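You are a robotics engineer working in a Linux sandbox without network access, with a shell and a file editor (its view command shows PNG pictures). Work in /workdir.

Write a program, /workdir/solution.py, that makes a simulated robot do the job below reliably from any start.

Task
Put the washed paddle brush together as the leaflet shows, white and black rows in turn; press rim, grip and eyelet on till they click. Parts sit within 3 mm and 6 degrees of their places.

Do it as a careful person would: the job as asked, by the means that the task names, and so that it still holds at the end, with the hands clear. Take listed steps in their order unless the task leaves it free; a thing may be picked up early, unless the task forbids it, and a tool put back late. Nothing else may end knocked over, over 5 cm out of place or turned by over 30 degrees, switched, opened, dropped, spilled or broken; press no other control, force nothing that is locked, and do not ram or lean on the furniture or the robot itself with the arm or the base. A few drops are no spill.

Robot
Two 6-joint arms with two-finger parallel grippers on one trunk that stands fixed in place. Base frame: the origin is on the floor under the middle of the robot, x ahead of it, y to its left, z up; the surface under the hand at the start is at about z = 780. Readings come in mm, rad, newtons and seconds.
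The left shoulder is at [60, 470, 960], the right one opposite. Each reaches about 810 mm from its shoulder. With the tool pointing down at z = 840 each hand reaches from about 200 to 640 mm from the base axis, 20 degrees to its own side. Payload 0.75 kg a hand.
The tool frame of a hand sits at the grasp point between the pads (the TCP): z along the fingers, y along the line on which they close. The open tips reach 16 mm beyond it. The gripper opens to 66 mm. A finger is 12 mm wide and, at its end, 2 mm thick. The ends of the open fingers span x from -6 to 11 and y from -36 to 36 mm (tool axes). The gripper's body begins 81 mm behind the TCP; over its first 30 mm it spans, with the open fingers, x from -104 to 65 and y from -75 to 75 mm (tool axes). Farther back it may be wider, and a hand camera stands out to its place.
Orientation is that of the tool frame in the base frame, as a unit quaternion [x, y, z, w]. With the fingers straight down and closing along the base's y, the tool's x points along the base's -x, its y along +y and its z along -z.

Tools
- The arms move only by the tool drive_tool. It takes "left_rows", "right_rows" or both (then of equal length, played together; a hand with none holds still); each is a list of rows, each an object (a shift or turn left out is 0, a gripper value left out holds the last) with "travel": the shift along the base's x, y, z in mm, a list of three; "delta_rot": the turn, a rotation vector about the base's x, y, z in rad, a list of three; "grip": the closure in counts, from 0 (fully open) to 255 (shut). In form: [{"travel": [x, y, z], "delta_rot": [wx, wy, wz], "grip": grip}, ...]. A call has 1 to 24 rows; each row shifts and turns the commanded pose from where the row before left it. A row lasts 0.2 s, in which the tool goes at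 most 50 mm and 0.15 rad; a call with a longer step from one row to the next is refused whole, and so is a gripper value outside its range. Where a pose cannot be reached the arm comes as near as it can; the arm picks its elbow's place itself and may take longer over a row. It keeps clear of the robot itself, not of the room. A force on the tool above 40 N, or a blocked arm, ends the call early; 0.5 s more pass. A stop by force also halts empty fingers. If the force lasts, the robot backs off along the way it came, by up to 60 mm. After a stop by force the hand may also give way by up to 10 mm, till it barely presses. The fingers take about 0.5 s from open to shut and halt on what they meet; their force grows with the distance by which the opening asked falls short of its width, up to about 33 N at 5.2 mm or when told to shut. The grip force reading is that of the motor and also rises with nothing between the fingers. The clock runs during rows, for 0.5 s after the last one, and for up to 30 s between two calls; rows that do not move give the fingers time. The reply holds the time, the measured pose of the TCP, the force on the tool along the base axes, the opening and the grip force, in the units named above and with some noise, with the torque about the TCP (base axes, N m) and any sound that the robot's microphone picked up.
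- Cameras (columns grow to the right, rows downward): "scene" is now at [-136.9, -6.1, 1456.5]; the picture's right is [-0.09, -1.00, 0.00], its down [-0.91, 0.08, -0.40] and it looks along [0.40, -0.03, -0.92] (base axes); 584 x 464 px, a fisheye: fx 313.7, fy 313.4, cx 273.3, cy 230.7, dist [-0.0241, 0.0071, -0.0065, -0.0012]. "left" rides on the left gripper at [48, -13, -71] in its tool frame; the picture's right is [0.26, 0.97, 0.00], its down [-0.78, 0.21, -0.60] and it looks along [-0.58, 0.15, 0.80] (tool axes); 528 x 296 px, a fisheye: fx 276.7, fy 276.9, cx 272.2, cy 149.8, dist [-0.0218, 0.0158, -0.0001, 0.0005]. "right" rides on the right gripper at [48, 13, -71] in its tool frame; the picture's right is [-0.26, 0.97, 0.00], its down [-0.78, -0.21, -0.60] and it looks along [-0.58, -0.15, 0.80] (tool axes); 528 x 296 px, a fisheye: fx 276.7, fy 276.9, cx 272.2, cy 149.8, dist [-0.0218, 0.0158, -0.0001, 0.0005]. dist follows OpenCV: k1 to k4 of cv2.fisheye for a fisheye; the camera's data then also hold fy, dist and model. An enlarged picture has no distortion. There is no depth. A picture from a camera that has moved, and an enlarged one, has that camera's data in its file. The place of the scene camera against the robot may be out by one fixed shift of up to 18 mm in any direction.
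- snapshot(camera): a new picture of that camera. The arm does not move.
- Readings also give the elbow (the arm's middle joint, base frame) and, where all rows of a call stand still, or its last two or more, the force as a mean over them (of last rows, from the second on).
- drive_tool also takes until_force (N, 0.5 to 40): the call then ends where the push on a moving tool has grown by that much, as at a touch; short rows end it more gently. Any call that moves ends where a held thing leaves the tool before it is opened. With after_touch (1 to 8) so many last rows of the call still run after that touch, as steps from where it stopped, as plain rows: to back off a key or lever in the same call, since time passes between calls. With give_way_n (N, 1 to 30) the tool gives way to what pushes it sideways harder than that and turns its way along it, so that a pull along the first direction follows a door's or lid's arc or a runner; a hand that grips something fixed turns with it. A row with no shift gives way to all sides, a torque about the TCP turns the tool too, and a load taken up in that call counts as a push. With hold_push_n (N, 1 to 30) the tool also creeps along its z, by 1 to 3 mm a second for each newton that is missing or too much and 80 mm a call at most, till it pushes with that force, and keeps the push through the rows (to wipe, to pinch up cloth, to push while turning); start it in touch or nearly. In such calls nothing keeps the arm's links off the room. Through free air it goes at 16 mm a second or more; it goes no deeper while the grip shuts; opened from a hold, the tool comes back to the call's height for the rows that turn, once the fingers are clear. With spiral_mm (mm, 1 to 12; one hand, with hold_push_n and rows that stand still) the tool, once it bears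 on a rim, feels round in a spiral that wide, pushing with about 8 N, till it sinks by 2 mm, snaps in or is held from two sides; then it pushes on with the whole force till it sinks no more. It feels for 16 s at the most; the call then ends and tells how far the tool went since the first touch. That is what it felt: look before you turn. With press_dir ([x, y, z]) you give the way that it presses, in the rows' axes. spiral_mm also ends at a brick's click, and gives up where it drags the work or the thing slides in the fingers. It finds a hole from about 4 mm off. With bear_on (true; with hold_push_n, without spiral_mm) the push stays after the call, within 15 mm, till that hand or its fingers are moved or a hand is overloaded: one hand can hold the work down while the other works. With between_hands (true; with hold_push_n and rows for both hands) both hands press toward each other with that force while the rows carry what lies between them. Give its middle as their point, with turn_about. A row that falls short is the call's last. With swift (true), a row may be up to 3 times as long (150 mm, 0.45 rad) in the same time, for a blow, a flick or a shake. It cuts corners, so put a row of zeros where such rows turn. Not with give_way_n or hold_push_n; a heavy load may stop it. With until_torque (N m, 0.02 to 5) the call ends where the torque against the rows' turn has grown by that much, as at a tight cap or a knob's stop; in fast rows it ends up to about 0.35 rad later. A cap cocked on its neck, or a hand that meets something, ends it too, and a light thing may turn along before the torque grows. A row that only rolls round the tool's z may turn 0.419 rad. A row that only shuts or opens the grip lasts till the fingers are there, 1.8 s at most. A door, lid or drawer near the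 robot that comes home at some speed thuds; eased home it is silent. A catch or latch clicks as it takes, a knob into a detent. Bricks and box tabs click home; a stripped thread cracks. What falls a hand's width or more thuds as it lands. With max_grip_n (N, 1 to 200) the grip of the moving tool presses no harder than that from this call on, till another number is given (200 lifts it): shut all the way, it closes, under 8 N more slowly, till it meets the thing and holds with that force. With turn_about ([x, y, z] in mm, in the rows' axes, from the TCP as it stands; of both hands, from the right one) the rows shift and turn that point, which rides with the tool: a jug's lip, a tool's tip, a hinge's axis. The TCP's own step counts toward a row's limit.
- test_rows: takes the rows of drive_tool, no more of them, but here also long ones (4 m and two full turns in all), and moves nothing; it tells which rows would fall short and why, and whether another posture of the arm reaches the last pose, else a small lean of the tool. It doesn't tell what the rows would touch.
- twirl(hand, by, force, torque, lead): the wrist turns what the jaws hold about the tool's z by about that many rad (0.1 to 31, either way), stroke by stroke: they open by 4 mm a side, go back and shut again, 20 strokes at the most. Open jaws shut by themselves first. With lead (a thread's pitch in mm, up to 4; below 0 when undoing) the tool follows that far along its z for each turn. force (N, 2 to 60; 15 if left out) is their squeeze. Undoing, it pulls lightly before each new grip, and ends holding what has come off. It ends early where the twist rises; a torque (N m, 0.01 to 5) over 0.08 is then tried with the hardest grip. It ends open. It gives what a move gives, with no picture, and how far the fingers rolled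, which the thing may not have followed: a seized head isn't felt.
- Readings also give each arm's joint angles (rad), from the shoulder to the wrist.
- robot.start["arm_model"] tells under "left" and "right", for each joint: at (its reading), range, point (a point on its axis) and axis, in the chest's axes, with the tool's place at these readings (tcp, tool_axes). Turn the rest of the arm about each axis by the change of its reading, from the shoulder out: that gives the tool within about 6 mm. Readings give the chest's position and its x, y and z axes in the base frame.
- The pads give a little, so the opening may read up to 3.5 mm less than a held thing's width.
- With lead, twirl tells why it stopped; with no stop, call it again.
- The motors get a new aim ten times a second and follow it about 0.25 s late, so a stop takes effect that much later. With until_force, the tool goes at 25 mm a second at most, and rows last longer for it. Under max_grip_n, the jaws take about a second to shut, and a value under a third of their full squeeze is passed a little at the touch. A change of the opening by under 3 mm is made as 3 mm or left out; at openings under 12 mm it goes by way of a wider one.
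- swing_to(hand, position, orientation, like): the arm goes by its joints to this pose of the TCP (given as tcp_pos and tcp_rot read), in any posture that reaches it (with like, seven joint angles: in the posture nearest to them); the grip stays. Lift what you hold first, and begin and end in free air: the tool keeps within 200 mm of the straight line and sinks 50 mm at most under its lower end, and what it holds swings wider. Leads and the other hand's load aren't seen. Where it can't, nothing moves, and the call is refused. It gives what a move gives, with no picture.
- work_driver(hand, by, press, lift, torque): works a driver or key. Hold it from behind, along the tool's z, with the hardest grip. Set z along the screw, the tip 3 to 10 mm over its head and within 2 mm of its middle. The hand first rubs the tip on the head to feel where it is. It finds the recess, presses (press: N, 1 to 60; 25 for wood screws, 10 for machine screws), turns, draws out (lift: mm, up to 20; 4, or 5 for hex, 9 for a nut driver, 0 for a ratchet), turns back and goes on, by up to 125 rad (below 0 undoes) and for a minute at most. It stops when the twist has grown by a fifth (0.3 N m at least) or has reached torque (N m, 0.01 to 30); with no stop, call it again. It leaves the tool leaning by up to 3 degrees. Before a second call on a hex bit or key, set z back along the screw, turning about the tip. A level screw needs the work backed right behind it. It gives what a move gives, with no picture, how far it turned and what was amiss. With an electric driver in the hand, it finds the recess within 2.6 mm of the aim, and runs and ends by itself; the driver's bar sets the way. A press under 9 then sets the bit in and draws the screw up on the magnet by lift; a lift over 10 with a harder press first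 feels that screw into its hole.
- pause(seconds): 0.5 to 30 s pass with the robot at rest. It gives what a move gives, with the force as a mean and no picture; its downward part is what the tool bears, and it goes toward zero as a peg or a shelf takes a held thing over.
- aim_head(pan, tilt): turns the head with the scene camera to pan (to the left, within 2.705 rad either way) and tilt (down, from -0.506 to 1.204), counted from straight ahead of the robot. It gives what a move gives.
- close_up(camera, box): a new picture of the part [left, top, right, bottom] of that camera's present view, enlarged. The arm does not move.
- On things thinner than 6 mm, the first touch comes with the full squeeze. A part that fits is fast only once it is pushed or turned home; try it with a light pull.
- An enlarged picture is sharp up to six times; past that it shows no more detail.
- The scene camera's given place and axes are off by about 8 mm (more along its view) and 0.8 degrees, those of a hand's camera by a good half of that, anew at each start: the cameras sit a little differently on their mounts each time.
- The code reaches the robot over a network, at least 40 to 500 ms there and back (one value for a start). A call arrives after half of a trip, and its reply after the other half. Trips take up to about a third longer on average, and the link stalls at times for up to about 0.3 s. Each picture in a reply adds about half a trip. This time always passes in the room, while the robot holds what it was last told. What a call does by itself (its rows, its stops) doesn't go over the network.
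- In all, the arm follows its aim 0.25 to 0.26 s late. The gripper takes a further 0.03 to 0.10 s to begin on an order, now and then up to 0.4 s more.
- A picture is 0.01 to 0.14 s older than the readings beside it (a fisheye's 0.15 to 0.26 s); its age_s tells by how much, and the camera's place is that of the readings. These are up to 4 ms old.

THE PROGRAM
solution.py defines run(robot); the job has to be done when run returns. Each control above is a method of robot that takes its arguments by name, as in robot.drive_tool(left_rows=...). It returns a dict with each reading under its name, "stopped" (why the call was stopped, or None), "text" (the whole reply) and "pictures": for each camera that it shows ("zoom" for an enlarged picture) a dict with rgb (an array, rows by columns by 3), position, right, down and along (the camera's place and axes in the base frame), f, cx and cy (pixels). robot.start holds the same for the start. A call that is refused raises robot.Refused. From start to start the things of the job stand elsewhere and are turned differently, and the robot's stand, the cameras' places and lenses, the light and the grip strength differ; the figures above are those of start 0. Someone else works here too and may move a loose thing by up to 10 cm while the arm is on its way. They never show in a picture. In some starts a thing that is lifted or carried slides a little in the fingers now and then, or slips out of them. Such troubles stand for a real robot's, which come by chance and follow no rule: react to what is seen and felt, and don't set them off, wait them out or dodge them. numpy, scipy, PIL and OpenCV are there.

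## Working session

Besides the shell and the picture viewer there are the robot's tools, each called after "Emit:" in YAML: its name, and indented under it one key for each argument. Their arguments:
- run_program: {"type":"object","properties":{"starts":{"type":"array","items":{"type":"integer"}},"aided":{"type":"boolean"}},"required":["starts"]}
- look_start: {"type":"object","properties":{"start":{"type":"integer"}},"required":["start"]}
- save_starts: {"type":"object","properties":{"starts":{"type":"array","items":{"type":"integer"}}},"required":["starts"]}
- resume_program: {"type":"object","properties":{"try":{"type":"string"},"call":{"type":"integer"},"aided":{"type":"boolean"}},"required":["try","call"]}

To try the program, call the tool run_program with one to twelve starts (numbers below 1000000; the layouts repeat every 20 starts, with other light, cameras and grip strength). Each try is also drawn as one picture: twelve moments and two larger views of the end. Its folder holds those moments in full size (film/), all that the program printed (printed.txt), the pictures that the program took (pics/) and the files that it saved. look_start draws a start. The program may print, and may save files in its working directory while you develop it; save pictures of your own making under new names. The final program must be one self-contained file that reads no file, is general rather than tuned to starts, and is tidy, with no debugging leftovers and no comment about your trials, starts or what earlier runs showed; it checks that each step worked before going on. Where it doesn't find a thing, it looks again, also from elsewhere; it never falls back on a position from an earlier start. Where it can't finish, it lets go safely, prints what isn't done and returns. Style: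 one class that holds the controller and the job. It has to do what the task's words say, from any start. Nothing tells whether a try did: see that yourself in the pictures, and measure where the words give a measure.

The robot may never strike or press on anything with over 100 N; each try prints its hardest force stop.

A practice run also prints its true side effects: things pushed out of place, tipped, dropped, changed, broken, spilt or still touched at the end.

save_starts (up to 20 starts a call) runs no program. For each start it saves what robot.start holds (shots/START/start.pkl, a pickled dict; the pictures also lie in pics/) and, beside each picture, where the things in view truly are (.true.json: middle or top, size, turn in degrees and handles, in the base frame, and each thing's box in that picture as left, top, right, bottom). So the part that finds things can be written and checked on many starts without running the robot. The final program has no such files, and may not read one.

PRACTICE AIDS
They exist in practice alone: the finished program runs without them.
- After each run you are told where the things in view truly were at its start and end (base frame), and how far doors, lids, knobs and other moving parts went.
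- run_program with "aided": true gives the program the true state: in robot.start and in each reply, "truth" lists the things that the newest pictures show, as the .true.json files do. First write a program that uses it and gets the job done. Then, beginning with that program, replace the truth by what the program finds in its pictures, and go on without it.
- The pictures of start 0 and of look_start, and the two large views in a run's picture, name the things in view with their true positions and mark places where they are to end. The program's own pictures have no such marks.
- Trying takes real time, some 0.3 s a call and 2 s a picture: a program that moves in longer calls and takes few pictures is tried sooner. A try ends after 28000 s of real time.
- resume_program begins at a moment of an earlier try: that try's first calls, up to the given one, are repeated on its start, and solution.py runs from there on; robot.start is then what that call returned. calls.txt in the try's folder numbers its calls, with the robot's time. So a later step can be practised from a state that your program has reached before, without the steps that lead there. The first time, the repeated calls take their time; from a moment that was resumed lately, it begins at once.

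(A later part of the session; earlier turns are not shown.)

```bash
cd /workdir && cat src/c_see.py src/d_arm.py
```

```text
# ---------------------------------------------------------------- pictures

def camera_pose(picture):
    axes = np.stack([picture["right"], picture["down"], picture["along"]], 1)
    return compose(picture["position"], Rotation.from_matrix(axes).as_matrix())


def fisheye_pixels(lens, points):
    """Where points given in the camera's axes fall in its plain picture."""
    radius = np.maximum(norm(points[:, :2], axis=1), 1e-9)
    angle = np.arctan2(radius, points[:, 2])
    bent = angle * np.polyval([*lens["dist"][::-1], 1], angle ** 2)
    return [lens["cx"], lens["cy"]] + points[:, :2] * (bent / radius)[:, None] * [lens["f"], lens["fy"]]


def make_view(picture):
    """An enlarged picture, evenly exposed and smoothed, with its camera's data."""
    rgb = picture["rgb"].astype(np.float32)
    rgb *= 200 / max(np.percentile(rgb.max(2), 90), 20)
    return SimpleNamespace(
        rgb=picture["rgb"], f=picture["f"], centre=np.array([picture["cx"], picture["cy"]]),
        pose=camera_pose(picture), smooth=cv2.GaussianBlur(rgb, (0, 0), 0.8) + 25, size=np.array(rgb.shape[1::-1]))


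def colour_score(smooth, colour):
    """From -1 to 1: how well the pixels match one of the parts' colours."""
    log = np.log(smooth)
    red, green, blue = np.moveaxis(log, -1, 0)
    if colour == "purple":
        score = np.minimum(blue - green - 0.14, 2 * (red - green - 0.02)) / 0.06
    elif colour == "red":
        score = (red - green - 0.33) / 0.12
    elif colour == "teal":
        score = (green - red - 0.2) / 0.08
    elif colour == "dark":
        score = np.minimum((4.6 - log.max(-1)) / 0.2, (0.2 - np.ptp(log, axis=-1)) / 0.06)
    return np.clip(score, -1, 1)


def pixels(view, points):
    """Where points given in the camera's axes fall in the picture."""
    return view.centre + view.f * points[..., :2] / np.maximum(points[..., 2:], 1)


def sample(image, where, border=cv2.BORDER_REPLICATE):
    return cv2.remap(image, where.astype(np.float32), None, cv2.INTER_LINEAR, borderMode=border)


def best_step(score, spread):
    """Cross-entropy search for the step with the highest score."""
    best, root = np.zeros((1, len(spread))), np.diag(spread)
    for count in (1200, 600, 400, 400, 400, 400, 400, 400):
        centres = best[RANDOM.integers(len(best), size=count)]
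        steps = np.vstack([best, centres + RANDOM.standard_normal((count, len(spread))) @ root.T])
        best = steps[np.argsort(-score(steps))[:30]]
        root = np.linalg.cholesky(0.5 * np.cov(best.T) + 0.05 * root @ root.T)
    return best[0]


def fit_colour(view, shape, pose, spread, screens):
    """A rough pose in the camera's axes: the part's colour inside its outline, and not around it."""
    score = colour_score(view.smooth[::2, ::2], shape.colour)
    rows, columns = np.mgrid[:score.shape[0]:3, :score.shape[1]:3]
    rays = np.c_[(2 * np.c_[columns.ravel(), rows.ravel()] - view.centre) / view.f, np.ones(rows.size)]
    covered = hidden(rays * pose[2, 3] * 1.2, np.zeros(3), screens).reshape(rows.shape)
    score[cv2.resize(covered.astype(np.uint8), score.shape[::-1]) > 0] = 0
    score = cv2.GaussianBlur(score, (0, 0), view.f / pose[2, 3] * 0.4)
    prior = pose
    for scale in (1.0, 0.3):
        around = shape.around[~hidden(shape.around, inv(pose)[:3, 3], moved(np.eye(4), shape.solids, 1.0))]
        points = np.vstack([shape.inside, around])
        weights = np.r_[np.full(len(shape.inside), 1 / len(shape.inside)), np.full(len(around), -1 / len(around))]
        base = offset(prior, pose)

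        def value(steps):
            local = points @ turn(steps[:, 3:]).transpose(0, 2, 1) + steps[:, None, :3]
            seen = sample(score, pixels(view, apply(pose, local)) / 2, cv2.BORDER_CONSTANT)
            return seen @ weights - 0.006 * (((steps + base) / spread) ** 2).sum(1)

        step = best_step(value, spread * scale)
        pose = nudge(pose, step)
    return pose


def fit_sweep(view, shape, poses, reach, screens):
    """A rough pose for a part without a colour: the level shift of one of the poses that meets most edges."""
    per_mm = view.f / norm(poses[0][:3, 3])
    blurred = cv2.GaussianBlur(view.smooth, (0, 0), max(0.25 * per_mm, 0.5))
    dy, dx = (change / blurred * per_mm for change in np.gradient(blurred, axis=(0, 1)))
    tensor = np.stack([(dx * dx).sum(2), 2 * (dx * dy).sum(2), (dy * dy).sum(2)], 2).astype(np.float32)
    level = view.pose[:2, :3]
    steps = np.arange(-reach, reach + 0.1, 0.8)
    shifts = grid(steps, steps, 0)[:, :2] @ level
    found = []
    for pose in poses:
        edges = shape.edges[~hidden(shape.edges[:, :3], inv(pose)[:3, 3], moved(np.eye(4), shape.solids, -0.1))]
        seen = apply(pose, edges[:, :3])
        ty, tx = unit(pixels(view, seen + 0.1 * edges[:, 3:6] @ pose[:3, :3].T) - pixels(view, seen)).T
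        values = sample(tensor, pixels(view, seen + shifts[:, None]), cv2.BORDER_CONSTANT)
        across = np.sqrt(np.abs(values[..., 0] * tx * tx - values[..., 1] * tx * ty + values[..., 2] * ty * ty))
        score = (across ** 2 / (0.5 * (values[..., 0] + values[..., 2]) + 0.5 * across ** 2 + 0.01)).mean(1)
        score[hidden(pose[:3, 3] + shifts, np.zeros(3), screens)] = 0
        found.append((score.max(), compose(pose[:3, 3] + shifts[score.argmax()], pose[:3, :3])))
    return max(found, key=lambda item: item[0])


def edge_profiles(view, shape, pose, screens, reach, stride):
    """For the edge samples in sight: edge strength across them, and their shift for a step of the pose."""
    points, tangents = shape.edges[:, :3], shape.edges[:, 3:6]
    seen = apply(pose, points)
    where = pixels(view, seen)
    keep = ((where > 4) & (where < view.size - 5)).all(1) & ~hidden(seen, np.zeros(3), screens)
    eye = inv(pose)[:3, 3]
    keep &= ~hidden(points, eye, moved(np.eye(4), shape.solids, -0.1))
    index = np.flatnonzero(keep)
    if len(index) < 8:
        return None
    points, seen, where = points[keep], seen[keep], where[keep]
    along = unit(pixels(view, seen + 0.1 * tangents[keep] @ pose[:3, :3].T) - where)
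    across = along[:, ::-1] * [1, -1]
    shifts = np.arange(-reach - 2, reach + 3) * stride
    spots = where[:, None] + across[:, None] * shifts[:, None]
    levels = sum(sample(view.smooth, spots + k * along[:, None]) for k in (-3, -1.5, 0, 1.5, 3)) / 5
    change = levels[:, 4:] - levels[:, :-4] if stride <= 0.5 else levels[:, 3:-1] - levels[:, 1:-3]
    strength = norm(change / levels.mean(1, keepdims=True), axis=2)
    slope = view.f / seen[:, 2:] * np.c_[across, -(across * seen[:, :2]).sum(1) / seen[:, 2]] @ pose[:3, :3]
    outward = np.cross(tangents[keep], [0, 0, 1])
    brink, border = shape.edges[keep, 6:].T
    trust = 1 - 0.7 * brink * (((eye - points) * outward).sum(1) > 0)
    fading = np.zeros_like(strength)
    if shape.colour:
        colour = colour_score(levels, shape.colour)
        sign = border * np.sign((slope * outward).sum(1))
        fading = np.maximum((colour[:, :-4] - colour[:, 4:]) * sign[:, None], 0) / 2
    return SimpleNamespace(index=index, strength=strength, fading=fading, trust=trust, where=where,
                           jacobian=np.c_[slope, np.cross(points, slope)])


def nearest_edges(profile, stride, width):
    """For each sample the shift in pixels to the likeliest edge, and that edge's weight."""
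    strength = profile.strength
    left, middle, right = strength[:, :-2], strength[:, 1:-1], strength[:, 2:]
    shifts = (np.arange(middle.shape[1]) - middle.shape[1] // 2) * stride
    weight = middle ** 2 / (middle ** 2 + 0.06 ** 2) * ((middle >= left) & (middle >= right))
    pick = np.argmax(weight * middle ** 0.3 * np.exp(-0.5 * (shifts / width) ** 2), 1)
    a, b, c, weight = (values[np.arange(len(pick)), pick] for values in (left, middle, right, weight))
    return shifts[pick] + np.clip(0.5 * (a - c) / np.minimum(a - 2 * b + c, -1e-6), -0.5, 0.5) * stride, weight


def fit_edges(view, shape, pose, prior, spread, screens, doubt):
    """Lays the shape's edges on the picture's, from a pose that is right to within doubt (mm)."""
    per_mm = view.f / norm(pose[:3, 3])
    extent = np.abs(shape.edges[:, :3]).max()
    while doubt * per_mm > 2.0:
        stride = max(1.0, doubt * per_mm / 6)
        reach = int(3 * doubt * per_mm / stride) + 2
        profile = edge_profiles(view, shape, pose, screens, reach, stride)
        if profile is None:
            break
        table = profile.strength / (profile.strength + 0.12) + 1.5 * profile.fading
        table = cv2.GaussianBlur(table, (0, 1), doubt * per_mm / stride / 7) - table.mean(1, keepdims=True)
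        base, rows = offset(prior, pose), np.arange(len(table))

        def value(steps):
            column = np.rint(steps @ profile.jacobian.T / stride + reach).astype(int).clip(0, 2 * reach)
            return table[rows, column].mean(1) - 0.002 * (((steps + base) / spread) ** 2).sum(1)

        step = best_step(value, np.minimum(spread, doubt * np.r_[1, 1, 1.5, np.full(3, 1.5 / extent)]))
        pose = nudge(pose, step)
        doubt /= 2.5
    match = count = 0
    for width in (3.0, 2.5, 2.0, 1.5, 1.2, 1.0):
        profile = edge_profiles(view, shape, pose, screens, 14, 0.5)
        if profile is None:
            break
        shift, weight = nearest_edges(profile, 0.5, width)
        base, step = offset(prior, pose), np.zeros(6)
        for _ in range(4):
            rest = shift - profile.jacobian @ step
            weighted = profile.jacobian.T * (0.4 * weight * profile.trust / (1 + (rest / (0.6 * width)) ** 2) ** 2)
            step = np.linalg.solve(weighted @ profile.jacobian + np.diag(spread ** -2.0),
                                   weighted @ shift - base / spread ** 2)
        pose = nudge(pose, step)
        match, count = np.average(weight * np.exp(-0.5 * (rest / 1.2) ** 2), weights=profile.trust), len(rest)
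    return SimpleNamespace(pose=pose, match=match, share=count / len(shape.edges))


def locate(view, shape, prior, spread, screens):
    """The best fit of a shape near a prior pose, both in the camera's axes."""
    doubt = spread[:3].max()
    fits = []
    for attempt in range(4):
        if doubt < 2.5:
            start, rest = prior, doubt * (1 + attempt / 2)
        elif shape.colour:
            start, rest = fit_colour(view, shape, prior, spread, screens), 1.2 + 0.4 * attempt
        else:
            heights = [compose(prior[:3, 3] + view.pose[2, :3] * z, prior[:3, :3])
                       for z in spread[2] * np.arange(-1.5, 1.6, 0.75)]
            start, rest = fit_sweep(view, shape, heights, 2 * doubt, screens)[1], 0.7 + 0.4 * attempt
        fits.append(fit_edges(view, shape, start, prior, spread, screens, rest))
        fits.sort(key=lambda fit: -fit.match)
        if attempt and fits[1].match > fits[0].match - 0.03:
            break
    return fits[0]


# ---------------------------------------------------------------- arm geometry

JOINTS = [0, 1, 3, 4, 5, 6]
BIAS_SPREAD = np.array([0.012, 0.01, 0.012, 0.03, 0.04, 0.06])


def make_arm(start, name):
    """An arm's links, its camera, and what is learnt about it while it works."""
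    model, chest = start["arm_model"][name], start["chest position"]
    points = np.array(model["point"])[JOINTS] + chest
    upper, mirror = points[2] - points[1], -np.sign(model["axis"][0][2])
    mount = inv(read_pose(start, name)) @ camera_pose(start["pictures"][name])
    return SimpleNamespace(
        name=name, shoulder=points[1], limits=np.array(model["range"])[JOINTS],
        signs=np.array([mirror, 1, 1, mirror, 1, mirror]),
        upper=norm(upper), crank=np.arccos(upper[2] / norm(upper)) - model["at"][1],
        fore=norm(points[4] - points[2]), hand=norm(np.add(model["tcp"], chest) - points[4]),
        lens=start["pictures"][name], given_mount=mount, mount=mount,
        aim=None, side=np.zeros(6), bias=np.zeros(6), bias_cov=np.diag(BIAS_SPREAD ** 2), held=None)


def read_pose(reply, name):
    return compose(reply[name + "_tcp_pos"], Rotation.from_quat(reply[name + "_tcp_rot"]).as_matrix())


def spin(axis, angle):
    cos, sin, i, j = np.cos(angle), np.sin(angle), (axis + 1) % 3, (axis + 2) % 3
    axes = np.eye(3)
    axes[i, i], axes[i, j], axes[j, i], axes[j, j] = cos, -sin, sin, cos
    return axes


def chain(arm, q):
    """The tool's pose, and a point on each joint's axis with that axis."""
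    plane = spin(2, -q[0])
    fore = plane @ spin(1, q[1] + q[2] - np.pi / 2)
    bent = fore @ spin(0, -q[3]) @ spin(1, q[4])
    elbow = arm.shoulder + arm.upper * (plane @ spin(1, q[1] + arm.crank))[:, 2]
    wrist = elbow + arm.fore * fore[:, 0]
    pose = compose(wrist + arm.hand * bent[:, 0], bent @ spin(0, -q[5]) @ spin(1, np.pi / 2))
    return (pose, np.array([arm.shoulder, arm.shoulder, elbow, wrist, wrist, wrist]),
            np.array([[0, 0, -1], plane[:, 1], plane[:, 1], -fore[:, 0], bent[:, 1], -bent[:, 0]]))


def forward(arm, q):
    return chain(arm, q)[0]


def jacobian(arm, q, point):
    """How a point that rides with the tool shifts and turns with each joint."""
    _, origins, axes = chain(arm, q)
    return np.hstack([np.cross(axes, point - origins), axes]).T


def inverse(arm, pose):
    """The elbow-up joint angles for a pose, or None where the arm would be at or near a limit."""
    x, y, z = pose[:3, 3] - arm.hand * pose[:3, 2] - arm.shoulder
    span = np.sqrt(x * x + y * y + z * z)
    if not 170 < span < arm.upper + arm.fore - 6:
        return None
    lean = np.arctan2(np.hypot(x, y), z)
    upper = lean - np.arccos((span ** 2 + arm.upper ** 2 - arm.fore ** 2) / (2 * span * arm.upper))
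    fore = lean + np.arccos((span ** 2 + arm.fore ** 2 - arm.upper ** 2) / (2 * span * arm.fore))
    swivel = -np.arctan2(y, x)
    wrist = (spin(2, -swivel) @ spin(1, fore - np.pi / 2)).T @ pose[:3, :3] @ spin(1, -np.pi / 2)
    q = np.array([swivel, upper - arm.crank, fore - upper + arm.crank, -np.arctan2(wrist[1, 0], -wrist[2, 0]),
                  np.arccos(np.clip(wrist[0, 0], -1, 1)), -np.arctan2(wrist[0, 1], wrist[0, 2])])
    free = (q > arm.limits[:, 0] + 0.03).all() and (q < arm.limits[:, 1] - 0.03).all()
    return q if free and q[4] > 0.2 and abs(q[3]) < 1.5 else None


def pose_error(pose, goal):
    """Shift and turn from pose to goal, in the base's axes."""
    return np.r_[goal[:3, 3] - pose[:3, 3], rotvec(goal[:3, :3] @ pose[:3, :3].T)]


def friction(arm, q):
    """By how much each joint's command leads it at rest: the middle of its dead band, and half the band."""
    origins = chain(arm, q)[1]
    load = np.hypot(*(origins[3] - origins[0])[:2]) / 400
    middle = np.array([0, 3.5 - 21.5 * load, -4, 0, -3, 0])
    return middle * 1e-3, np.array([4.5, 1.5 + 12.5 * load, 9 * load, 4.5, 5, 4.5]) * 1e-3


def straight_path(arm, start, end, stride):
    """Joint angles that take the tool along a straight line, the wrist rolling the way that it can."""
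    first, last = forward(arm, start), forward(arm, end)
    roll = start[5] - end[5]
    swing = rotvec(last[:3, :3] @ spin(2, -roll) @ first[:3, :3].T)
    shift = last[:3, 3] - first[:3, 3]
    count = int(np.ceil(max(norm(shift) / stride, norm(swing + roll * first[:3, 2]) / 0.135, 1e-6)))
    steps = np.r_[0.5, np.ones(count - 1), 0.5] if count > 1 else np.ones(1)
    shares = np.cumsum(steps) / steps.sum()
    path = [inverse(arm, compose(first[:3, 3] + share * shift,
                                 turn(share * swing) @ first[:3, :3] @ spin(2, share * roll))) for share in shares]
    return start + shares[:, None] * (end - start) if any(q is None for q in path) else np.array(path)


def joint_step(slopes, error, tolerance, side):
    """The joint step that best removes an error with few reversals, since a reversal is never exact."""
    slopes, error = slopes / tolerance[:, None], error / tolerance
    penalty = np.array([4.0, 40.0, 8.0, 3.0, 4.0, 1.5])
    options = []
    for pattern in range(64):
        used = (pattern >> np.arange(6)) & 1
        part = slopes * used
        step = np.linalg.solve(part.T @ part + 200 * np.eye(6), part.T @ error)
        reversing = used * (1 - np.sign(step) * side) / 2
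        options.append((norm(error - part @ step) ** 2 + penalty @ reversing + 0.1 * used.sum(), step))
    return min(options, key=lambda option: option[0])[1]
```

```bash
cd /workdir && cat src/f_ctl.py dev/debug.py dev/exp1.py
```

```text
# ---------------------------------------------------------------- the controller and the job

FINE = np.array([0.15, 0.15, 0.35, 0.007, 0.007, 0.003])
MEDIUM = np.array([0.4, 0.4, 0.5, 0.012, 0.012, 0.008])
ROUGH = np.array([1.0, 1.0, 1.2, 0.025, 0.025, 0.02])
DOWN = frame(pitch=180)


class Trouble(Exception):
    """A step did not work."""


class BrushAssembler:
    def __init__(self, robot):
        self.robot, self.reply = robot, robot.start
        self.arms = [make_arm(robot.start, name) for name in ("left", "right")]
        self.things = {}
        self.clicks = 0
        self.table = 780.0

    # ------------------------------------------------------------ readings and moves

    def call(self, control, **arguments):
        self.reply = getattr(self.robot, control)(**arguments)
        self.clicks += "click" in self.reply["text"].lower()

    def joints(self, arm):
        return np.array(self.reply[arm.name + "_joint angles"])[JOINTS] * arm.signs

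    def gap(self, arm):
        return self.reply[arm.name + "_finger_gap"]

    def pose(self, arm):
        """Where the fingers are, with the joints' learnt bias."""
        q = self.joints(arm)
        pose = forward(arm, q + arm.bias)
        pose[:3, 3] += self.reply[arm.name + "_tcp_pos"] - forward(arm, q)[:3, 3]
        return pose

    def set_aim(self, arm, aim):
        """Commands these joint angles exactly."""
        pose = forward(arm, aim)
        self.call("swing_to", hand=arm.name, position=pose[:3, 3].tolist(),
                  orientation=Rotation.from_matrix(pose[:3, :3]).as_quat().tolist(),
                  like=np.insert(aim * arm.signs, 2, 0).tolist())
        arm.aim = self.joints(arm) if self.reply["stopped"] else aim

    def drive(self, arm, aims, grip=None, **options):
        """Plays a series of commanded joint angles. False if the call was stopped."""
        rows, last = [], forward(arm, arm.aim)
        for aim in aims:
            pose = forward(arm, aim)
            step = pose_error(last, pose)
            count = int(max(norm(step[:3]) / 49, norm(step[3:]) / 0.148)) + 1
            row = {"travel": (step[:3] / count).tolist(), "delta_rot": (step[3:] / count).tolist()}
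            rows += [row if grip is None else {**row, "grip": grip}] * count
            last = pose
        for first in range(0, len(rows), 24):
            self.call("drive_tool", **{arm.name + "_rows": rows[first:first + 24]}, **options)
            if self.reply["stopped"]:
                arm.aim, arm.side = self.joints(arm), np.zeros(6)
                return False
        arm.aim = aims[-1]
        return True

    def travel(self, arm, *goals, stride=42, grip=None):
        """Straight moves through free air, each joint's command leading it by its friction."""
        q, aims = self.joints(arm), []
        for goal in goals:
            end = inverse(arm, goal)
            if end is None:
                raise Trouble("a pose is out of reach")
            path = straight_path(arm, q, end - arm.bias, stride)
            for k, point in enumerate(path):
                middle, half = friction(arm, point)
                moving = np.abs(point - q) > 0.002
                side = np.where(moving, np.sign(point - q), arm.side)
                if k == 0 and side[1] != arm.side[1]:
                    aims.append(q + middle + side * half)
                aims.append(point + middle + side * half)
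                q, arm.side = point, side
        if not self.drive(arm, aims, grip):
            raise Trouble("a move was stopped: " + self.reply["stopped"])

    def settle(self, arm, goal, tolerance, point=(0, 0, 0), tries=10):
        """Brings a point of the tool onto its place in the goal pose by small joint steps."""
        lever = frame(*point)
        for _ in range(tries):
            q, pose = self.joints(arm), self.pose(arm) @ lever
            error = pose_error(pose, goal @ lever)
            step = joint_step(jacobian(arm, q + arm.bias, pose[:3, 3]), error, tolerance, arm.side)
            if norm(error / tolerance) < 1.8 or not step.any():
                return True
            side = np.where(step != 0, np.sign(step), arm.side)
            self.set_aim(arm, arm.aim + 0.9 * step + 0.75 * (side - arm.side) * friction(arm, q)[1])
            arm.side = side
        return False

    def shift(self, arm, step, stride=4.0):
        """A short move from where the tool rests, with the joints kept in step."""
        q, pose = self.joints(arm), self.pose(arm)
        change = np.linalg.solve(jacobian(arm, q + arm.bias, pose[:3, 3]), np.r_[step, 0, 0, 0])
        side = np.where(np.abs(change) > 0.002, np.sign(change), arm.side)
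        start = arm.aim + (side - arm.side) * friction(arm, q)[1] * 0.85
        count = max(1, int(norm(step) / stride))
        arm.side = side
        return self.drive(arm, [start + change * (k + 1) / count for k in range(count)])

    def set_gap(self, arm, gap):
        self.drive(arm, [arm.aim], grip=grip_counts(gap))

    # ------------------------------------------------------------ seeing with the hands

    def close_up(self, camera, lens, points):
        """An enlarged picture round points given in the camera's axes."""
        limit = np.array(lens["rgb"].shape[1::-1])
        where = fisheye_pixels(lens, points)
        where = where[((where > -15) & (where < limit + 15)).all(1)]
        if not len(where):
            raise Trouble("nothing to look at is in view")
        low, high = np.maximum(where.min(0) - 10, 0), np.minimum(where.max(0) + 10, limit)
        reply = self.robot.close_up(camera=camera, box=[int(value) for value in (*low, *high)])
        return make_view(reply["pictures"]["zoom"])

    def calibrate(self, arm):
        """Finds where the camera truly sits from its picture of the open fingers."""
        fingers, prior = finger_shape(self.gap(arm)), inv(arm.given_mount)
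        view = self.close_up(arm.name, arm.lens, apply(prior, fingers.edges[:, :3] * [1.5, 1.2, 1.3]))
        spread = np.array([5, 5, 5, 0.008, 0.008, 0.008])
        fit = max((fit_edges(view, fingers, prior, prior, spread, [], 5.0) for _ in range(3)),
                  key=lambda fit: fit.match)
        arm.mount = inv(fit.pose)
        return fit.match > 0.7

    def shoot(self, arm, points):
        """A close-up of points in the base frame, placed by the hand's corrected pose."""
        camera = self.pose(arm) @ arm.mount
        view = self.close_up(arm.name, arm.lens, apply(inv(camera), points))
        view.pose = camera
        return view

    def find(self, arm, view, thing, spread, screens=()):
        """Fits a thing in a hand's picture near where it is thought to be."""
        into = inv(view.pose)
        solids = [moved(inv(arm.mount), finger_shape(self.gap(arm)).solids, 0.6)]
        solids += [moved(into @ other.pose, other.shape.solids, 0.5) for other in screens]
        fit = locate(view, thing.shape, into @ thing.pose, np.array(spread), np.vstack(solids))
        fit.pose = view.pose @ fit.pose
        return fit

    def learn_bias(self, arm, seen, known, spread):
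        """Kalman step on the joints' bias from a thing seen where something is known of its pose."""
        slopes = jacobian(arm, self.joints(arm) + arm.bias, seen[:3, 3])
        cov = arm.bias_cov + np.diag((0.25 * BIAS_SPREAD) ** 2)
        gain = cov @ slopes.T @ inv(slopes @ cov @ slopes.T + np.diag(np.square(spread)))
        before = self.pose(arm)
        arm.bias = arm.bias + gain @ pose_error(seen, known)
        arm.bias_cov = cov - gain @ slopes @ cov
        return self.pose(arm) @ inv(before) @ seen


def grip_counts(gap):
    return int(np.clip(round(255 - gap * 3.86), 0, 255))

import pickle as _pk, sys as _sys, traceback as _tb
np.set_printoptions(suppress=True,linewidth=170,precision=2)
def _bright(rgb):return np.clip(255*(rgb/np.percentile(rgb,99.5))**.8,0,255).astype('u1')
class Dbg(BrushAssembler):
    def __init__(s,robot):
        s.log=open('log.txt','w');s.moves=[];s.nview=0;s.nfit=0;s.fits=[];s.ncall=0
        super().__init__(robot)
    def say(s,*a):
        print('%.0f'%s.reply['time_s'],*a,file=s.log,flush=True)
    def call(s,c,**k):
        super().call(c,**k);s.ncall+=1;r=s.reply
        s.moves.append((c,_sys._getframe(2).f_code.co_name,[(None if a.aim is None else a.aim.copy(),a.side.copy(),a.bias.copy()) for a in s.arms],{x:y for x,y in r.items() if x not in('pictures','arm_model','text','truth')}))
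        extra=[l for l in r['text'].split('\n') if not l.startswith(('time_s','left','right','chest','head pan'))]
        if extra or r['stopped']:s.say('   !',c,r['stopped'],extra)
    def close_up(s,*a):
        v=super().close_up(*a);s.nview+=1;s.ncall+=1;v.n=s.nview;return v
    def settle(s,arm,goal,tol,point=(0,0,0),**k):
        n=s.ncall;e0=pose_error(s.pose(arm)@frame(*point),goal@frame(*point));ok=super().settle(arm,goal,tol,point,**k);e=pose_error(s.pose(arm)@frame(*point),goal@frame(*point))
        s.say('   settle',s.ncall-n,ok,np.r_[e0[:3],np.degrees(e0[3:])].round(1),'->',np.r_[e[:3],np.degrees(e[3:])]);return ok
    def find(s,arm,view,thing,spread,screens=(),**k):
        global locate
        L=locate;got=[]
        def spy(*a,**kw):
            f=L(*a,**kw);got.append((a,f.pose.copy()));return f
        locate=spy
        try:fit=super().find(arm,view,thing,spread,screens,**k)
        finally:locate=L
        (v,sh,prior,sp,scr),T=got[-1];s.nfit+=1;o=offset(prior,T)
        s.say(' fit',s.nfit,arm.name[0],thing.name,'m %.2f sh %.2f'%(fit.match,fit.share),'sp %.1f'%sp[0],np.r_[o[:3],np.degrees(o[3:])])
        s.fits.append(dict(n=s.nfit,view=view.n,name=thing.name,f=v.f,centre=v.centre,cam=v.pose,shape=sh,prior=prior,spread=sp,screens=scr,pose=T,match=fit.match))
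        cv2.imwrite('view%03d.jpg'%view.n,view.rgb[...,::-1],[1,96])
        return fit
    def dump(s):
        _pk.dump((s.moves,s.fits),open('dump.pkl','wb'))

def truth_things(b):
    import re
    out={}
    for t in b.robot.start['truth']+b.seen_truth:
        T=frame(t['centre'][0],t['centre'][1],t['foot_top_z'][0],t['yaw']) if 'foot_top_z' in t else None
        for key,name,shape,loc in(('brush body','body',body_shape,frame(60.5)),('cushion','cushion',cushion_shape,frame()),('brush rim','rim',rim_shape,frame()),('handle grip','grip',grip_shape,frame()),('eyelet','eyelet',eyelet_shape,frame()),('drying rack','rack',rack_shape,frame())):
            if key in t['name']:out[name]=SimpleNamespace(name=name,shape=shape(),pose=T@loc)
    return out
WIDE=[10,10,7,.04,.04,.07];NEAR=[2,2,2,.015,.015,.015];TIGHT=[.6,.6,.6,.006,.006,.006]
def up(T,z):return frame(z=z)@T
def level(T,z=None):return frame(T[0,3],T[1,3],T[2,3] if z is None else z,yaw_of(T))
class Exp(Dbg):
    def best(s,arm,T,x,z,pitch=0):
        G=[frame(yaw=f)@frame(-x,0,z)@DOWN@frame(pitch=pitch)@frame(z=-16) for f in(0,180)]
        return min(G,key=lambda g:abs(inverse(arm,T@g)[5]) if inverse(arm,T@g) is not None else 9)
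    def sight(s,arm,thing,spread,screens=(),flat=None,near=None):
        P=apply(thing.pose,thing.shape.edges[:,:3])
        if near is not None:P=P[norm((P-s.pose(arm)[:3,3])[:,:2],axis=1)<near]
        m=spread[0];v=s.shoot(arm,np.vstack([P+d for d in([m,m,0],[-m,m,0],[m,-m,0],[-m,-m,0])]))
        f=s.find(arm,v,thing,spread,screens);T=f.pose
        if flat is not None:
            T=s.learn_bias(arm,T,level(thing.pose,flat),[12,12,2,.005,.005,.03]);s.say('   bias',np.degrees(arm.bias),'tilt',tilt_of(T))
        thing.pose=T;return v
    def held(s,arm,thing,spread,v=None):
        H=s.pose(arm);thing.pose=H@thing.inhand
        if v is None:v=s.shoot(arm,apply(thing.pose,thing.shape.edges[:,:3]))
        f=s.find(arm,v,thing,spread);thing.pose=f.pose;thing.inhand=inv(H)@f.pose
        o=offset(thing.nominal,thing.inhand);s.say('   inhand',np.r_[o[:3],np.degrees(o[3:])],'gap',s.gap(arm))
    def goto(s,arm,T,grip=None):
        H=s.pose(arm);z=max(T[2,3],875)
        s.travel(arm,*([up(H,z-H[2,3])] if H[2,3]<z-10 else []),up(T,z+12-T[2,3]),T,grip=grip)
    def pick(s,arm,thing,G,gap,flat,ref=None,loc=np.eye(4),screens=()):
        ref=ref or thing
        s.goto(arm,up(ref.pose@loc@G,50),grip_counts(max(gap,50)));s.sight(arm,ref,WIDE,screens,flat)
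        s.travel(arm,up(ref.pose@loc@G,thing.shape.size[3]+8),grip=grip_counts(gap),stride=15);s.sight(arm,ref,NEAR,screens)
        T=ref.pose@loc@G
        s.settle(arm,up(T,thing.shape.size[3]-1),MEDIUM,(0,0,16));s.travel(arm,up(T,2),stride=6);s.settle(arm,T,MEDIUM,(0,0,16))
        H=s.pose(arm);s.drive(arm,[arm.aim],grip=255);s.say('closed',s.gap(arm),s.reply[arm.name+'_grasp_force'],pose_error(H,s.pose(arm))[:3])
        thing.nominal=inv(G);thing.inhand=inv(H)@ref.pose@loc
        s.held(arm,thing,[1,1,.6,.02,.02,.02])
        H=s.pose(arm);s.travel(arm,up(H,10),stride=4);s.say('lift10',pose_error(H,s.pose(arm))[:3]);s.travel(arm,up(H,40),stride=15)
        s.held(arm,thing,TIGHT)
    def insert(s,arm,thing,ref,loc,depth,flat,screens=(),near=None,first=25):
        def goal(h):return up(ref.pose@loc,depth+h)@inv(thing.inhand)
        s.goto(arm,goal(first+20));thing.pose=s.pose(arm)@thing.inhand;s.sight(arm,ref,WIDE,[thing,*screens],flat,near)
        pt=thing.inhand[:3,3]
        s.travel(arm,goal(first-10),stride=12);thing.pose=s.pose(arm)@thing.inhand;s.sight(arm,ref,NEAR,[thing,*screens],None,near)
        s.travel(arm,goal(7),stride=6);s.settle(arm,goal(4),MEDIUM,pt)
        thing.pose=s.pose(arm)@thing.inhand;v=s.sight(arm,ref,TIGHT,[thing,*screens],None,near);s.held(arm,thing,TIGHT,v)
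        s.settle(arm,goal(1.3),FINE,pt,tries=14)
        thing.pose=s.pose(arm)@thing.inhand;v=s.sight(arm,ref,TIGHT,[thing,*screens],None,near);s.held(arm,thing,TIGHT,v)
        for k in range(3):
            o=offset(ref.pose@loc,s.pose(arm)@thing.inhand);s.say('at',np.r_[o[:3],np.degrees(o[3:])],s.reply[arm.name+'_ft_force'])
            if k<2:s.shift(arm,[0,0,-(depth+1.3) if k==0 else -5])
        thing.pose=s.pose(arm)@thing.inhand;v=s.sight(arm,ref,TIGHT,[thing,*screens],None,near);s.held(arm,thing,TIGHT,v)
    def release(s,arm,gap):
        H=s.pose(arm);s.set_gap(arm,gap);s.say('open',s.gap(arm),pose_error(H,s.pose(arm))[:3]);H=s.pose(arm);s.travel(arm,up(H,12),stride=4);s.say('lift12',pose_error(H,s.pose(arm))[:3]);s.travel(arm,up(H,45),stride=15)
    def park(s,arm):
        T=frame(280,np.sign(arm.shoulder[1])*450,1000)@DOWN
        if arm.aim is None:s.set_aim(arm,inverse(arm,T))
        else:s.goto(arm,T)
def run(robot):
    b=Exp(robot);L,R=b.arms
    try:
        b.park(L);b.park(R);b.seen_truth=robot.snapshot(camera='scene')['truth'];b.things=T=truth_things(b)
        for a in b.arms:b.say('cal',b.calibrate(a),a.mount[:3,3])
        body,cu,rack=T['body'],T['cushion'],T['rack']
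        G=b.best(R,cu.pose,12,5);b.pick(R,cu,G,66,780)
        loc=min([frame(z=4,yaw=f) for f in(0,180)],key=lambda l:abs(inverse(R,body.pose@l@G)[5]))
        b.insert(R,cu,body,loc,3,780);b.release(R,66);cu.pose=body.pose@loc;b.sight(R,cu,NEAR);b.sight(R,body,NEAR,[cu]);b.say('seat',offset(body.pose@loc,cu.pose))
        b.park(R);cu.pose=cu.pose@frame(yaw=round(yaw_of(inv(cu.pose)@body.pose)/180)*180)
        rows=[]
        for k,x in enumerate(RACK_SLOTS):rows.append(SimpleNamespace(name='row%d'%k,shape=row_shape(k<4),loc=frame(x,0,RACK_FLOOR,90)))
        done=[]
        for k,sl in((0,0),(1,2),(4,1)):
            r=rows[k];G=b.best(L,rack.pose@r.loc,0,10)
            for o in rows:
                if o not in done:o.pose=rack.pose@o.loc
            b.pick(L,r,G,14,780,rack,r.loc)
            loc=min([frame(SLOTS[sl],0,SLOT_FLOOR,f) for f in(90,-90)],key=lambda l:abs(inverse(L,cu.pose@l@G)[5]))
            b.insert(L,r,cu,loc,6.5,784,done);b.release(L,9);done.append(r);b.sight(L,cu,NEAR,done)
    except Exception: b.say(_tb.format_exc());print(_tb.format_exc()[-600:])
    b.dump()
```

```bash
cd /workdir && cat dev/lib.py dev/show.py dev/mv.py && cat dev/m_body.py dev/m_cush.py && ls runs runs/009_start3 && cat runs/009_start3/log.txt | cut -c1-200
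```

```text
import pickle,sys,glob,time
for f in sorted(glob.glob('/workdir/src/[a-d]_*.py')): exec(compile(open(f).read(),f,'exec'))
from scipy.optimize import least_squares
np.set_printoptions(suppress=True,linewidth=160,precision=2)
def load(run,name):
    z,r=pickle.load(open(f'/workdir/runs/{run}/{name}.pkl','rb'));v=make_view(z);v.r=r;v.name=name;v.run=run
    if 'left_tcp_pos' in r:
        v.hand=min(('left','right'),key=lambda h:norm(np.array(r[h+'_tcp_pos'])-z['position']))
        v.tool=compose(r[v.hand+'_tcp_pos'],Rotation.from_quat(r[v.hand+'_tcp_rot']).as_matrix());v.gap=r[v.hand+'_finger_gap']
    return v
_cal={}
def fingers(v):
    key=(v.run,v.hand)
    if key not in _cal:
        try:u=load(v.run,f'fin_{v.hand}0')
        except FileNotFoundError:u=None
        if u is None:_cal[key]=(inv(v.pose)@v.tool,5)
        else:
            T=inv(u.pose)@u.tool
            f=fit_edges(u,finger_shape(u.gap),T,T,np.array([5,5,5,.01,.01,.01]),np.zeros((0,6,4)),5)
            print('cal',key,inv(f.pose)[:3,3],round(f.match,2));_cal[key]=(f.pose,1)
    T,g=_cal[key];return moved(T,finger_shape(v.gap).solids,g)
def bright(rgb):return np.clip(255*(rgb/np.percentile(rgb,99.5))**.8,0,255).astype('u1')
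def draw(v,shape,T,screens,s=1,txt='',crop=False):
    p=edge_profiles(v,shape,T,screens,14,.5);im=bright(v.rgb);o=np.zeros(2)
    if crop and p is not None:
        lo,hi=p.where.min(0),p.where.max(0);w=int(min(528,(hi-lo).max()+30));o=np.clip(((lo+hi-w)/2).astype(int),0,528-w)
        im=im[o[1]:o[1]+w,o[0]:o[0]+w];s=s*528/w
    im=cv2.resize(im,None,fx=s,fy=s,interpolation=cv2.INTER_CUBIC if s>1 else cv2.INTER_AREA)
    if p is not None:
        sh,w=nearest_edges(p,.5,1.)
        for u,a,b in zip(p.where-o,sh,w):
            x,y=np.round((u+.5)*s-1).astype(int)
            if 0<=x<im.shape[1] and 0<=y<im.shape[0]:im[y:y+2,x:x+2]=(0,255,0) if abs(a)<1.2 and b>.3 else (0,128,255)
    cv2.putText(im,txt,(3,14),0,.5,(255,255,0),1)
    return im
def save(ims,cols,name='v/a.png'):
    h=max(i.shape[0] for i in ims);w=max(i.shape[1] for i in ims)
    W=np.zeros((h*((len(ims)+cols-1)//cols),w*cols,3),'u1')
    for k,i in enumerate(ims):W[h*(k//cols):h*(k//cols)+i.shape[0],w*(k%cols):w*(k%cols)+i.shape[1]]=i
    cv2.imwrite('/workdir/'+name,W[...,::-1])
def bundle(views,model,par,free,widths):
    par=dict(par)
    for wd in widths:
        sh=model(par);obs=[]
        for v in views:
            p=edge_profiles(v,sh,v.T,v.scr,int(6*wd)+4,.5);s,w=nearest_edges(p,.5,wd);obs.append((p,s,w*p.trust))
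        D=[]
        for k in free:
            q=dict(par);q[k]+=1e-3;D.append((model(q).edges-sh.edges)[:,:3]/1e-3)
        D=np.array(D);n=len(free);J=[];r=[];W=[]
        for k,(p,s,w) in enumerate(obs):
            j=np.zeros((len(s),n+6*len(views)));j[:,:n]=(D[:,p.index]*p.jacobian[:,:3]).sum(2).T;j[:,n+6*k:][:,:6]=p.jacobian
            J.append(j);r.append(s);W.append(w)
        J=np.vstack(J);r=np.concatenate(r);W=np.concatenate(W);x=np.zeros(J.shape[1])
        L=np.diag(np.r_[np.full(n,1.),np.tile([.01,.01,.01,100,100,100],len(views))])
        for it in range(8):
            w=W/(1+((r-J@x)/(.6*wd))**2)**2;x=np.linalg.solve((J.T*w)@J+L,(J.T*w)@r)
        for k,d in zip(free,x):par[k]+=d
        for k,v in enumerate(views):v.T=nudge(v.T,x[n+6*k:][:6])
    print('res',np.median(np.abs(r-J@x)).round(2),{k:round(float(par[k]),2) for k in free})
    return par
def truth(run):
    t=pickle.load(open(f'/workdir/runs/{run}/truth.pkl','rb'));return t
def rectify(v,Tco,z,x0,x1,y0,y1,s):
    X,Y=np.meshgrid(np.arange(x0,x1,1/s),np.arange(y1,y0,-1/s))
    im=sample(bright(v.rgb),pixels(v,apply(Tco,np.stack([X,Y,X*0+z],-1))))
    for x in range(int(np.ceil(x0/5))*5,int(x1),5):
        u=int(round((x-x0)*s));cv2.line(im,(u,0),(u,12 if x%10 else 24),(255,255,0),1)
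        if x%10==0:cv2.putText(im,str(x),(u+2,24),0,0.4,(255,255,0),1)
    for y in range(int(np.ceil(y0/5))*5,int(y1),5):
        u=int(round((y1-y)*s));cv2.line(im,(0,u),(12 if y%10 else 24,u),(255,255,0),1)
        if y%10==0:cv2.putText(im,str(y),(12,u-2),0,0.4,(255,255,0),1)
    return im
import json
def true_pose(start,name):
    for c in['scene','left','right']:
        for x in json.load(open(f'/workdir/shots/{start}/pics/000_{c}.true.json'))['things']:
            if name in x['name']:return frame(x['centre'][0],x['centre'][1],x['foot_top_z'][0],x['yaw'])
def gather(names,thing,local,shape,spread=np.array([12,12,7,.04,.04,.07]),doubt=2):
    V=[]
    for run,ns in names.items():
        for n in ns.split():
            v=load(run,n);v.scr=fingers(v);T0=inv(v.pose)@true_pose(int(run.split('start')[1]),thing)@local;t=time.time()
            T=fit_colour(v,shape,T0,spread,v.scr);f=fit_edges(v,shape,T,T0,spread,v.scr,doubt);v.T=f.pose;v.T0=T0;v.Tc=T;v.match=f.match
            o=offset(T0,v.T);print(run[-2:],n,o[:3].round(1),np.degrees(o[3:]).round(1),'colour off',offset(v.T,T)[:3].round(1),round(f.match,2),round(f.share,2),round(time.time()-t,2));V.append(v)
    return V
import sys
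from lib import *
def getfit(run,fits,n):
    d=[f for f in fits if f['n']==n][0];rgb=cv2.imread('/workdir/runs/%s/view%03d.jpg'%(run,d['view']))[...,::-1]
    v=make_view(dict(rgb=rgb,f=d['f'],cx=d['centre'][0],cy=d['centre'][1],position=d['cam'][:3,3],right=d['cam'][:3,0],down=d['cam'][:3,1],along=d['cam'][:3,2]));return v,d
if __name__=='__main__':
    run,cols,sc=sys.argv[1],int(sys.argv[2]),float(sys.argv[3]);moves,fits=pickle.load(open(f'/workdir/runs/{run}/dump.pkl','rb'));ims=[]
    for n in sys.argv[4:]:
        v,d=getfit(run,fits,int(n.rstrip('cp')));ims.append(draw(v,d['shape'],d['prior'] if 'p' in n else d['pose'],d['screens'],sc,'%s %s %.2f'%(n,d['name'],d['match']),'c' in n))
    save(ims,cols)
import sys
from lib import *
run=sys.argv[1];moves,fits=pickle.load(open(f'/workdir/runs/{run}/dump.pkl','rb'))
st=pickle.load(open('/workdir/shots/%d/start.pkl'%(int(run.split('start')[1])%20),'rb'));A=[make_arm(st,h) for h in('left','right')]
t0,t1=float(sys.argv[2]),float(sys.argv[3]);prev=None
f=lambda x,k='%.0f':' '.join(k%v for v in x+0.)
for i,(c,who,arms,r) in enumerate(moves[:-1]):
    nxt=moves[i+1][2]
    k=[j for j in(0,1) if arms[j][0] is not None and np.any(arms[j][0]!=nxt[j][0])]
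    if k and t0<=r['time_s']<=t1:
        k=k[0];a=A[k];q=np.array(r[a.name+'_joint angles'])[JOINTS]*a.signs;p=np.array(r[a.name+'_tcp_pos']);pp=np.array(moves[i-1][3][a.name+'_tcp_pos']);u=unit((p-a.shoulder)*[1,1,0]);B=np.array([u,[-u[1],u[0],0],[0,0,1]])
        m,h=friction(a,q);print('%.1f'%r['time_s'],who[:6],'r%d'%norm((p-a.shoulder)[:2]),'dcmd',f((nxt[k][0]-arms[k][0])*1e3,'%.1f'),'| off',f((nxt[k][0]-q)*1e3),'| rel',f((nxt[k][0]-q-m)/h,'%.1f'),'| mv',f(B@(p-pp),'%.1f'),'F',r[a.name+'_ft_force'][2])
from lib import *
XS=[-161,-148,-135,-120,-100,-85,-68]
def model(p):
    head=outline(0,p['zh'],p['A'],p['B'],p['R'],(30,14,3));head=head[(head[:,0]>-50)|(abs(head[:,1])>19)]
    foot=outline(0,p['z0'],p['A0'],p['B0'],p['R'],(16,8,2));foot=foot[(foot[:,0]>-50)|(abs(foot[:,1])>19)]
    E=[tagged(head,brink=1,border=1),tagged(foot),tagged(outline(0,p['zh'],p['a'],p['b'],p['r'],(30,14,2)),hollow=1,brink=1),tagged(outline(0,p['zf'],p['a'],p['b'],p['r'],(16,8,2)))]
    E+=[tagged(outline(p['gx'],p['hz'],p['ga'],p['gb'],p['gr'],(24,6,2)),hollow=1,brink=1),tagged(outline(p['gx'],p['gz'],p['ga'],p['gb'],p['gr'],(12,4,2))),tagged(arc(p['hx'],0,p['hz'],p['hr']),hollow=1,border=1)]
    w=[p['w%d'%k] for k in range(7)]
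    for z,kw in((p['oz'],dict(brink=1,border=1)),(p['z1'],{})):
        L=[arc(p['ex'],0,z,w[0],90,270,12)]
        for k in range(6):L+=[line((XS[k+1],w[k+1],z),(XS[k],w[k],z),4),line((XS[k],-w[k],z),(XS[k+1],-w[k+1],z),4)]
        E.append(tagged(np.vstack(L),**kw))
    S=walls(0,51.7,28.7,p['a'],p['b'],0,p['zh']-.1,3)+[box(-49,49,-26,26,0,p['zf']),box(-150,-53,-9,9,0,p['gz'])]+walls(p['gx'],46,11.5,p['ga'],p['gb'],0,p['hz']-.5)+[box(-170,-150,-9,9,0,9),box(-163,-90,-12.5,12.5,1,7)]
    side=[(x,s*(y+o),11) for o in(-2,) for x,y in zip(range(-160,-60,5),np.interp(range(-160,-60,5),XS,w)) for s in(1,-1)]
    out=[(x,s*(y+2.5),z) for z in(11,) for x,y in zip(range(-160,-64,4),np.interp(range(-160,-64,4),XS,w)) for s in(1,-1)]
    ho=outline(0,7,54.5,31.5,11)[:,:3]
    return SimpleNamespace(edges=np.vstack(E),solids=np.array(S),colour='purple',inside=np.vstack([outline(0,7,50,27,8)[:,:3],grid((-30,0,30),(-12,12),5),side,arc(-161,0,11,10,0,360,16)[:,:3]]),around=np.vstack([ho[(ho[:,0]>-50)|(abs(ho[:,1])>21)],out,arc(-161,0,11,15.5,90,270,12)[:,:3],arc(-161,0,11.5,3,0,360,8)[:,:3]]))
par=dict(z0=1,z1=1,zh=7,A=52,B=29,A0=52,B0=29,R=9.3,a=48.6,b=26,r=6,zf=4,gx=-107.3,ga=33.4,gb=7.9,gr=4.3,gz=7,hz=11,oz=9.8,hx=-160.5,hr=6.2,ex=-160.3,w0=13.3,w1=13.8,w2=14.1,w3=13.6,w4=12.8,w5=12,w6=11)
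V=gather({'007_start3':'body0 body1 body2 body3 body4 body5 handle0 handle1 handle2 handle3 handle4 handle5 head0 head1 head2 head3','007_start16':'body0 body1 body2 body3 handle0 handle1 handle2 handle3 handle4 handle5','004_start0':'head0 head1 head2 head3 handle0 handle1 handle2 handle3'},'brush body',frame(64),model(par),doubt=1.5)
V=[v for v in V if v.match>.55]
par=bundle(V,model,par,[k for k in par if k not in('A','A0','B0','hz')],[3,2,2,1.5,1.5,1.5,1,1])
pickle.dump(par,open('v/body.pkl','wb'))
for v in V[::3]:
    p=edge_profiles(v,model(par),v.T,v.scr,40,.5);E=model(par).edges[p.index];m=(abs(E[:,2]-par['gz'])<1e-6);s,w=nearest_edges(p,.5,5)
    if m.sum():print(v.name,np.percentile((s/p.jacobian[:,2])[m],[25,50,75]))
ims=[draw(v,model(par),v.T,v.scr,.7,v.name,True) for v in (V[6],V[8],V[-3],V[-1])]
for r,n in[('007_start3',n) for n in 'grip0 grip3 eyelet0 eyelet3 eyelet4 rack0 rack3 rack4'.split()]+[('007_start16',n) for n in 'grip3 eyelet3 rack2 rack3'.split()]:ims.append(cv2.resize(bright(load(r,n).rgb),None,fx=.7,fy=.7,interpolation=cv2.INTER_AREA))
save(ims,4)
from lib import *
def model(p):
    E=[outline(0,p['h'],p['a'],p['b'],p['r'],(30,14,2)),outline(0,0,p['a0'],p['b0'],p['r'],(16,8,1+1))]
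    S=[box(-p['a']+2,p['a']-2,p['l'],p['b']-.2,0,p['h']-.3),box(-p['a']+2,p['a']-2,-p['b']+.2,-p['l'],0,p['h']-.3),box(-p['a'],p['a'],-22,22,0,p['f'])]
    for k in range(7):
        x=(k-3)*p['p'];E+=[outline(x,p['h']+p['dz'],p['w'],p['l'],0,(2,10,0)),outline(x,p['f'],p['w0'],p['l0'],0,(2,5,0))]
        S.append(box(x+p['w'],min(x+p['p']-p['w'],p['a']-.3),-p['l'],p['l'],0,p['h']-.3))
    S.append(box(-p['a']+.3,-3*p['p']-p['w'],-p['l'],p['l'],0,p['h']-.3))
    E=np.vstack(E);E[:,2]-=(E[:,2]>7)*p['d']*(E[:,0]/48)**2
    return SimpleNamespace(edges=E,solids=np.array(S),colour='red',inside=np.vstack([outline(0,10,46,23.5,3)[:,:3],grid(range(-36,37,12),(-12,0,12),10)]),around=np.vstack([outline(0,z,50.5,28,5)[:,:3] for z in(0,10)]))
par=dict(d=0,dz=0,h=10,a=47.8,b=25.3,a0=47.8,b0=25.3,r=5,p=13,w=3.1,l=23,f=3,w0=3.1,l0=23)
V=gather({'007_start3':'cushion0 cushion1 cushion2 cushion3','007_start16':'cushion3 cushion4 cushion5','004_start0':'cush0'},'cushion',frame(),model(par),np.array([12,12,7,.08,.08,.07]))
par=bundle(V,model,par,[k for k in par if k!='p'],[4,3,2,2,1.5,1.5,1,1])
sh=model(par)
for v in V:
    p=edge_profiles(v,sh,v.T,v.scr,14,.5);s,w=nearest_edges(p,.5,2.5);E=sh.edges[p.index];eye=inv(v.T)[:3,3]
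    slot=(E[:,2]>7)&(abs(E[:,1])<21)&(abs(E[:,0])<44);side=np.sign(wrap(E[:,0],13));far=side*(E[:,0]-eye[0])>0
    print(v.name,[ (round(float(np.median((s/p.jacobian[:,0]*side)[m])),2),round(float(np.median(w[m])),2)) for m in(slot&far,slot&~far)])
v=V[7];a=rectify(v,v.T,10,10,55,-28,28,12);v=V[2];b=rectify(v,v.T,10,-25,25,-28,28,12)
save([a,b],2)
runs:
002_start1
003_start0
004_start0
005_start0
005_start16
005_start3
005_start6
006_start1
006_start3
007_start16
007_start3
007_start6
008_start3
009_start3

runs/009_start3:
calls.txt
dump.pkl
film
film.png
log.txt
pics
printed.txt
solution.py
view003.jpg
view004.jpg
view005.jpg
view006.jpg
view007.jpg
view008.jpg
view009.jpg
view010.jpg
view011.jpg
view012.jpg
view013.jpg
4 cal True [ 42.72 -10.53 -71.28]
4 cal True [ 41.18   8.93 -75.09]
8  fit 1 r cushion m 0.83 sh 0.86 sp 10.0 [-2.55 -6.6  -0.87 -0.73  2.61 -1.44]
8    bias [-0.07 -0.06 -0.04 -1.31 -2.25  1.5 ] tilt 0.08672315218884118
10  fit 2 r cushion m 0.77 sh 0.82 sp 2.0 [ 0.3  -0.17  0.93 -0.03 -0.18 -0.07]
14    settle 4 True [ 1.7 -2.2 -9.1 -0.3  0.3 -0.6] -> [-0.03  0.1  -0.15  1.23  0.27  0.07]
20    settle 6 True [ 1.2  2.4 -0.9  0.3 -0.2  0.1] -> [-0.13  0.19 -0.48  0.41 -0.41 -0.09]
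22 closed 47.9 30.8 [-0.27 -0.5  -0.43]
22  fit 3 r cushion m 0.59 sh 0.79 sp 1.0 [-0.41  0.81  0.25 -0.36  0.15 -0.17]
22    inhand [-0.23  0.95 -0.12 -0.63 -0.36 -0.27] gap 47.9
24 lift10 [ 0.38  0.71 11.85]
25  fit 4 r cushion m 0.62 sh 0.79 sp 0.6 [-0.08  0.08  0.15 -0.05  0.07 -0.01]
25    inhand [-0.31  1.03  0.03 -0.67 -0.29 -0.28] gap 47.9
27  fit 5 r body m 0.81 sh 0.34 sp 10.0 [-12.19   2.62  -1.54   0.23   0.56  -0.47]
27    bias [-0.02 -0.17 -0.01 -1.28 -1.64  1.78] tilt 0.08606655936008492
29  fit 6 r body m 0.76 sh 0.42 sp 2.0 [0.68 0.4  0.74 0.04 0.39 0.23]
35    settle 5 True [ 4.  -0.8  0.4  0.1 -0.4 -0.3] -> [ 0.33  0.07  0.31 -0.19 -0.84  0.07]
35  fit 7 r body m 0.73 sh 0.43 sp 0.6 [ 0.22  0.08 -0.    0.    0.    0.01]
35  fit 8 r cushion m 0.76 sh 0.79 sp 0.6 [-0.28  0.13  0.38 -0.03 -0.06  0.05]
35    inhand [-0.6   1.16  0.4  -0.7  -0.35 -0.23] gap 47.9
47    settle 14 False [ 0.5  0.1 -2.8 -0.2 -0.8  0. ] -> [ 0.32 -0.08  0.7   1.25 -0.24  0.28]
47  fit 9 r body m 0.63 sh 0.45 sp 0.6 [-0.52  0.14  0.1  -0.01  0.05 -0.01]
47  fit 10 r cushion m 0.70 sh 0.79 sp 0.6 [-0.01 -0.02 -0.05 -0.01  0.08  0.02]
47    inhand [-0.6   1.14  0.36 -0.72 -0.27 -0.21] gap 47.9
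47 at [-0.48  0.45  3.47 -0.08  1.4  -0.25] [-3.8, -5.2, -0.3]
48 at [-0.33  0.15  2.55 -0.34  1.08 -0.22] [4.3, 4.6, 10.7]
49 at [-0.06  0.11  2.6  -0.28  0.93 -0.25] [-1.6, -2.0, 12.0]
49  fit 11 r body m 0.69 sh 0.49 sp 0.6 [-0.61  1.01  0.04 -0.02  0.04  0.07]
49  fit 12 r cushion m 0.71 sh 0.79 sp 0.6 [-0.   -0.    0.03 -0.01  0.06  0.02]
49    inhand [-0.6   1.14  0.38 -0.73 -0.21 -0.19] gap 47.9
51 open 66.0 [-0.5  -0.6   0.16]
53 lift12 [ 0.2   1.98 15.41]
54  fit 13 r cushion m 0.75 sh 0.77 sp 2.0 [-1.28  0.25  2.24  0.08  0.59 -0.08]
54  fit 14 r body m 0.80 sh 0.55 sp 2.0 [ 0.25 -0.09  0.4  -0.11 -0.61  0.27]
54 seat [-1.1   0.17  1.83 -0.   -0.   -0.01]
54 Traceback (most recent call last):
  File "solution.py", line 846, in run
    b.park(R);cu.pose=cu.pose@frame(yaw=round(yaw_of(inv(cu.pose)@body.pose)/180)*180)
    ~~~~~~^^^
  File "solution.py", line 836, in park
    else:s.goto(arm,T)
         ~~~~~~^^^^^^^
  File "solution.py", line 806, in goto
    s.travel(arm,*([up(H,z-H[2,3])] if H[2,3]<z-10 else []),up(T,z+12-T[2,3]),T,grip=grip)
    ~~~~~~~~^^^^^^^^^^^^^^^^^^^^^^^^^^^^^^^^^^^^^^^^^^^^^^^^^^^^^^^^^^^^^^^^^^^^^^^^^^^^^^
  File "solution.py", line 648, in travel
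    raise Trouble("a pose is out of reach")
<run_path>.Trouble: a pose is out of reach
```

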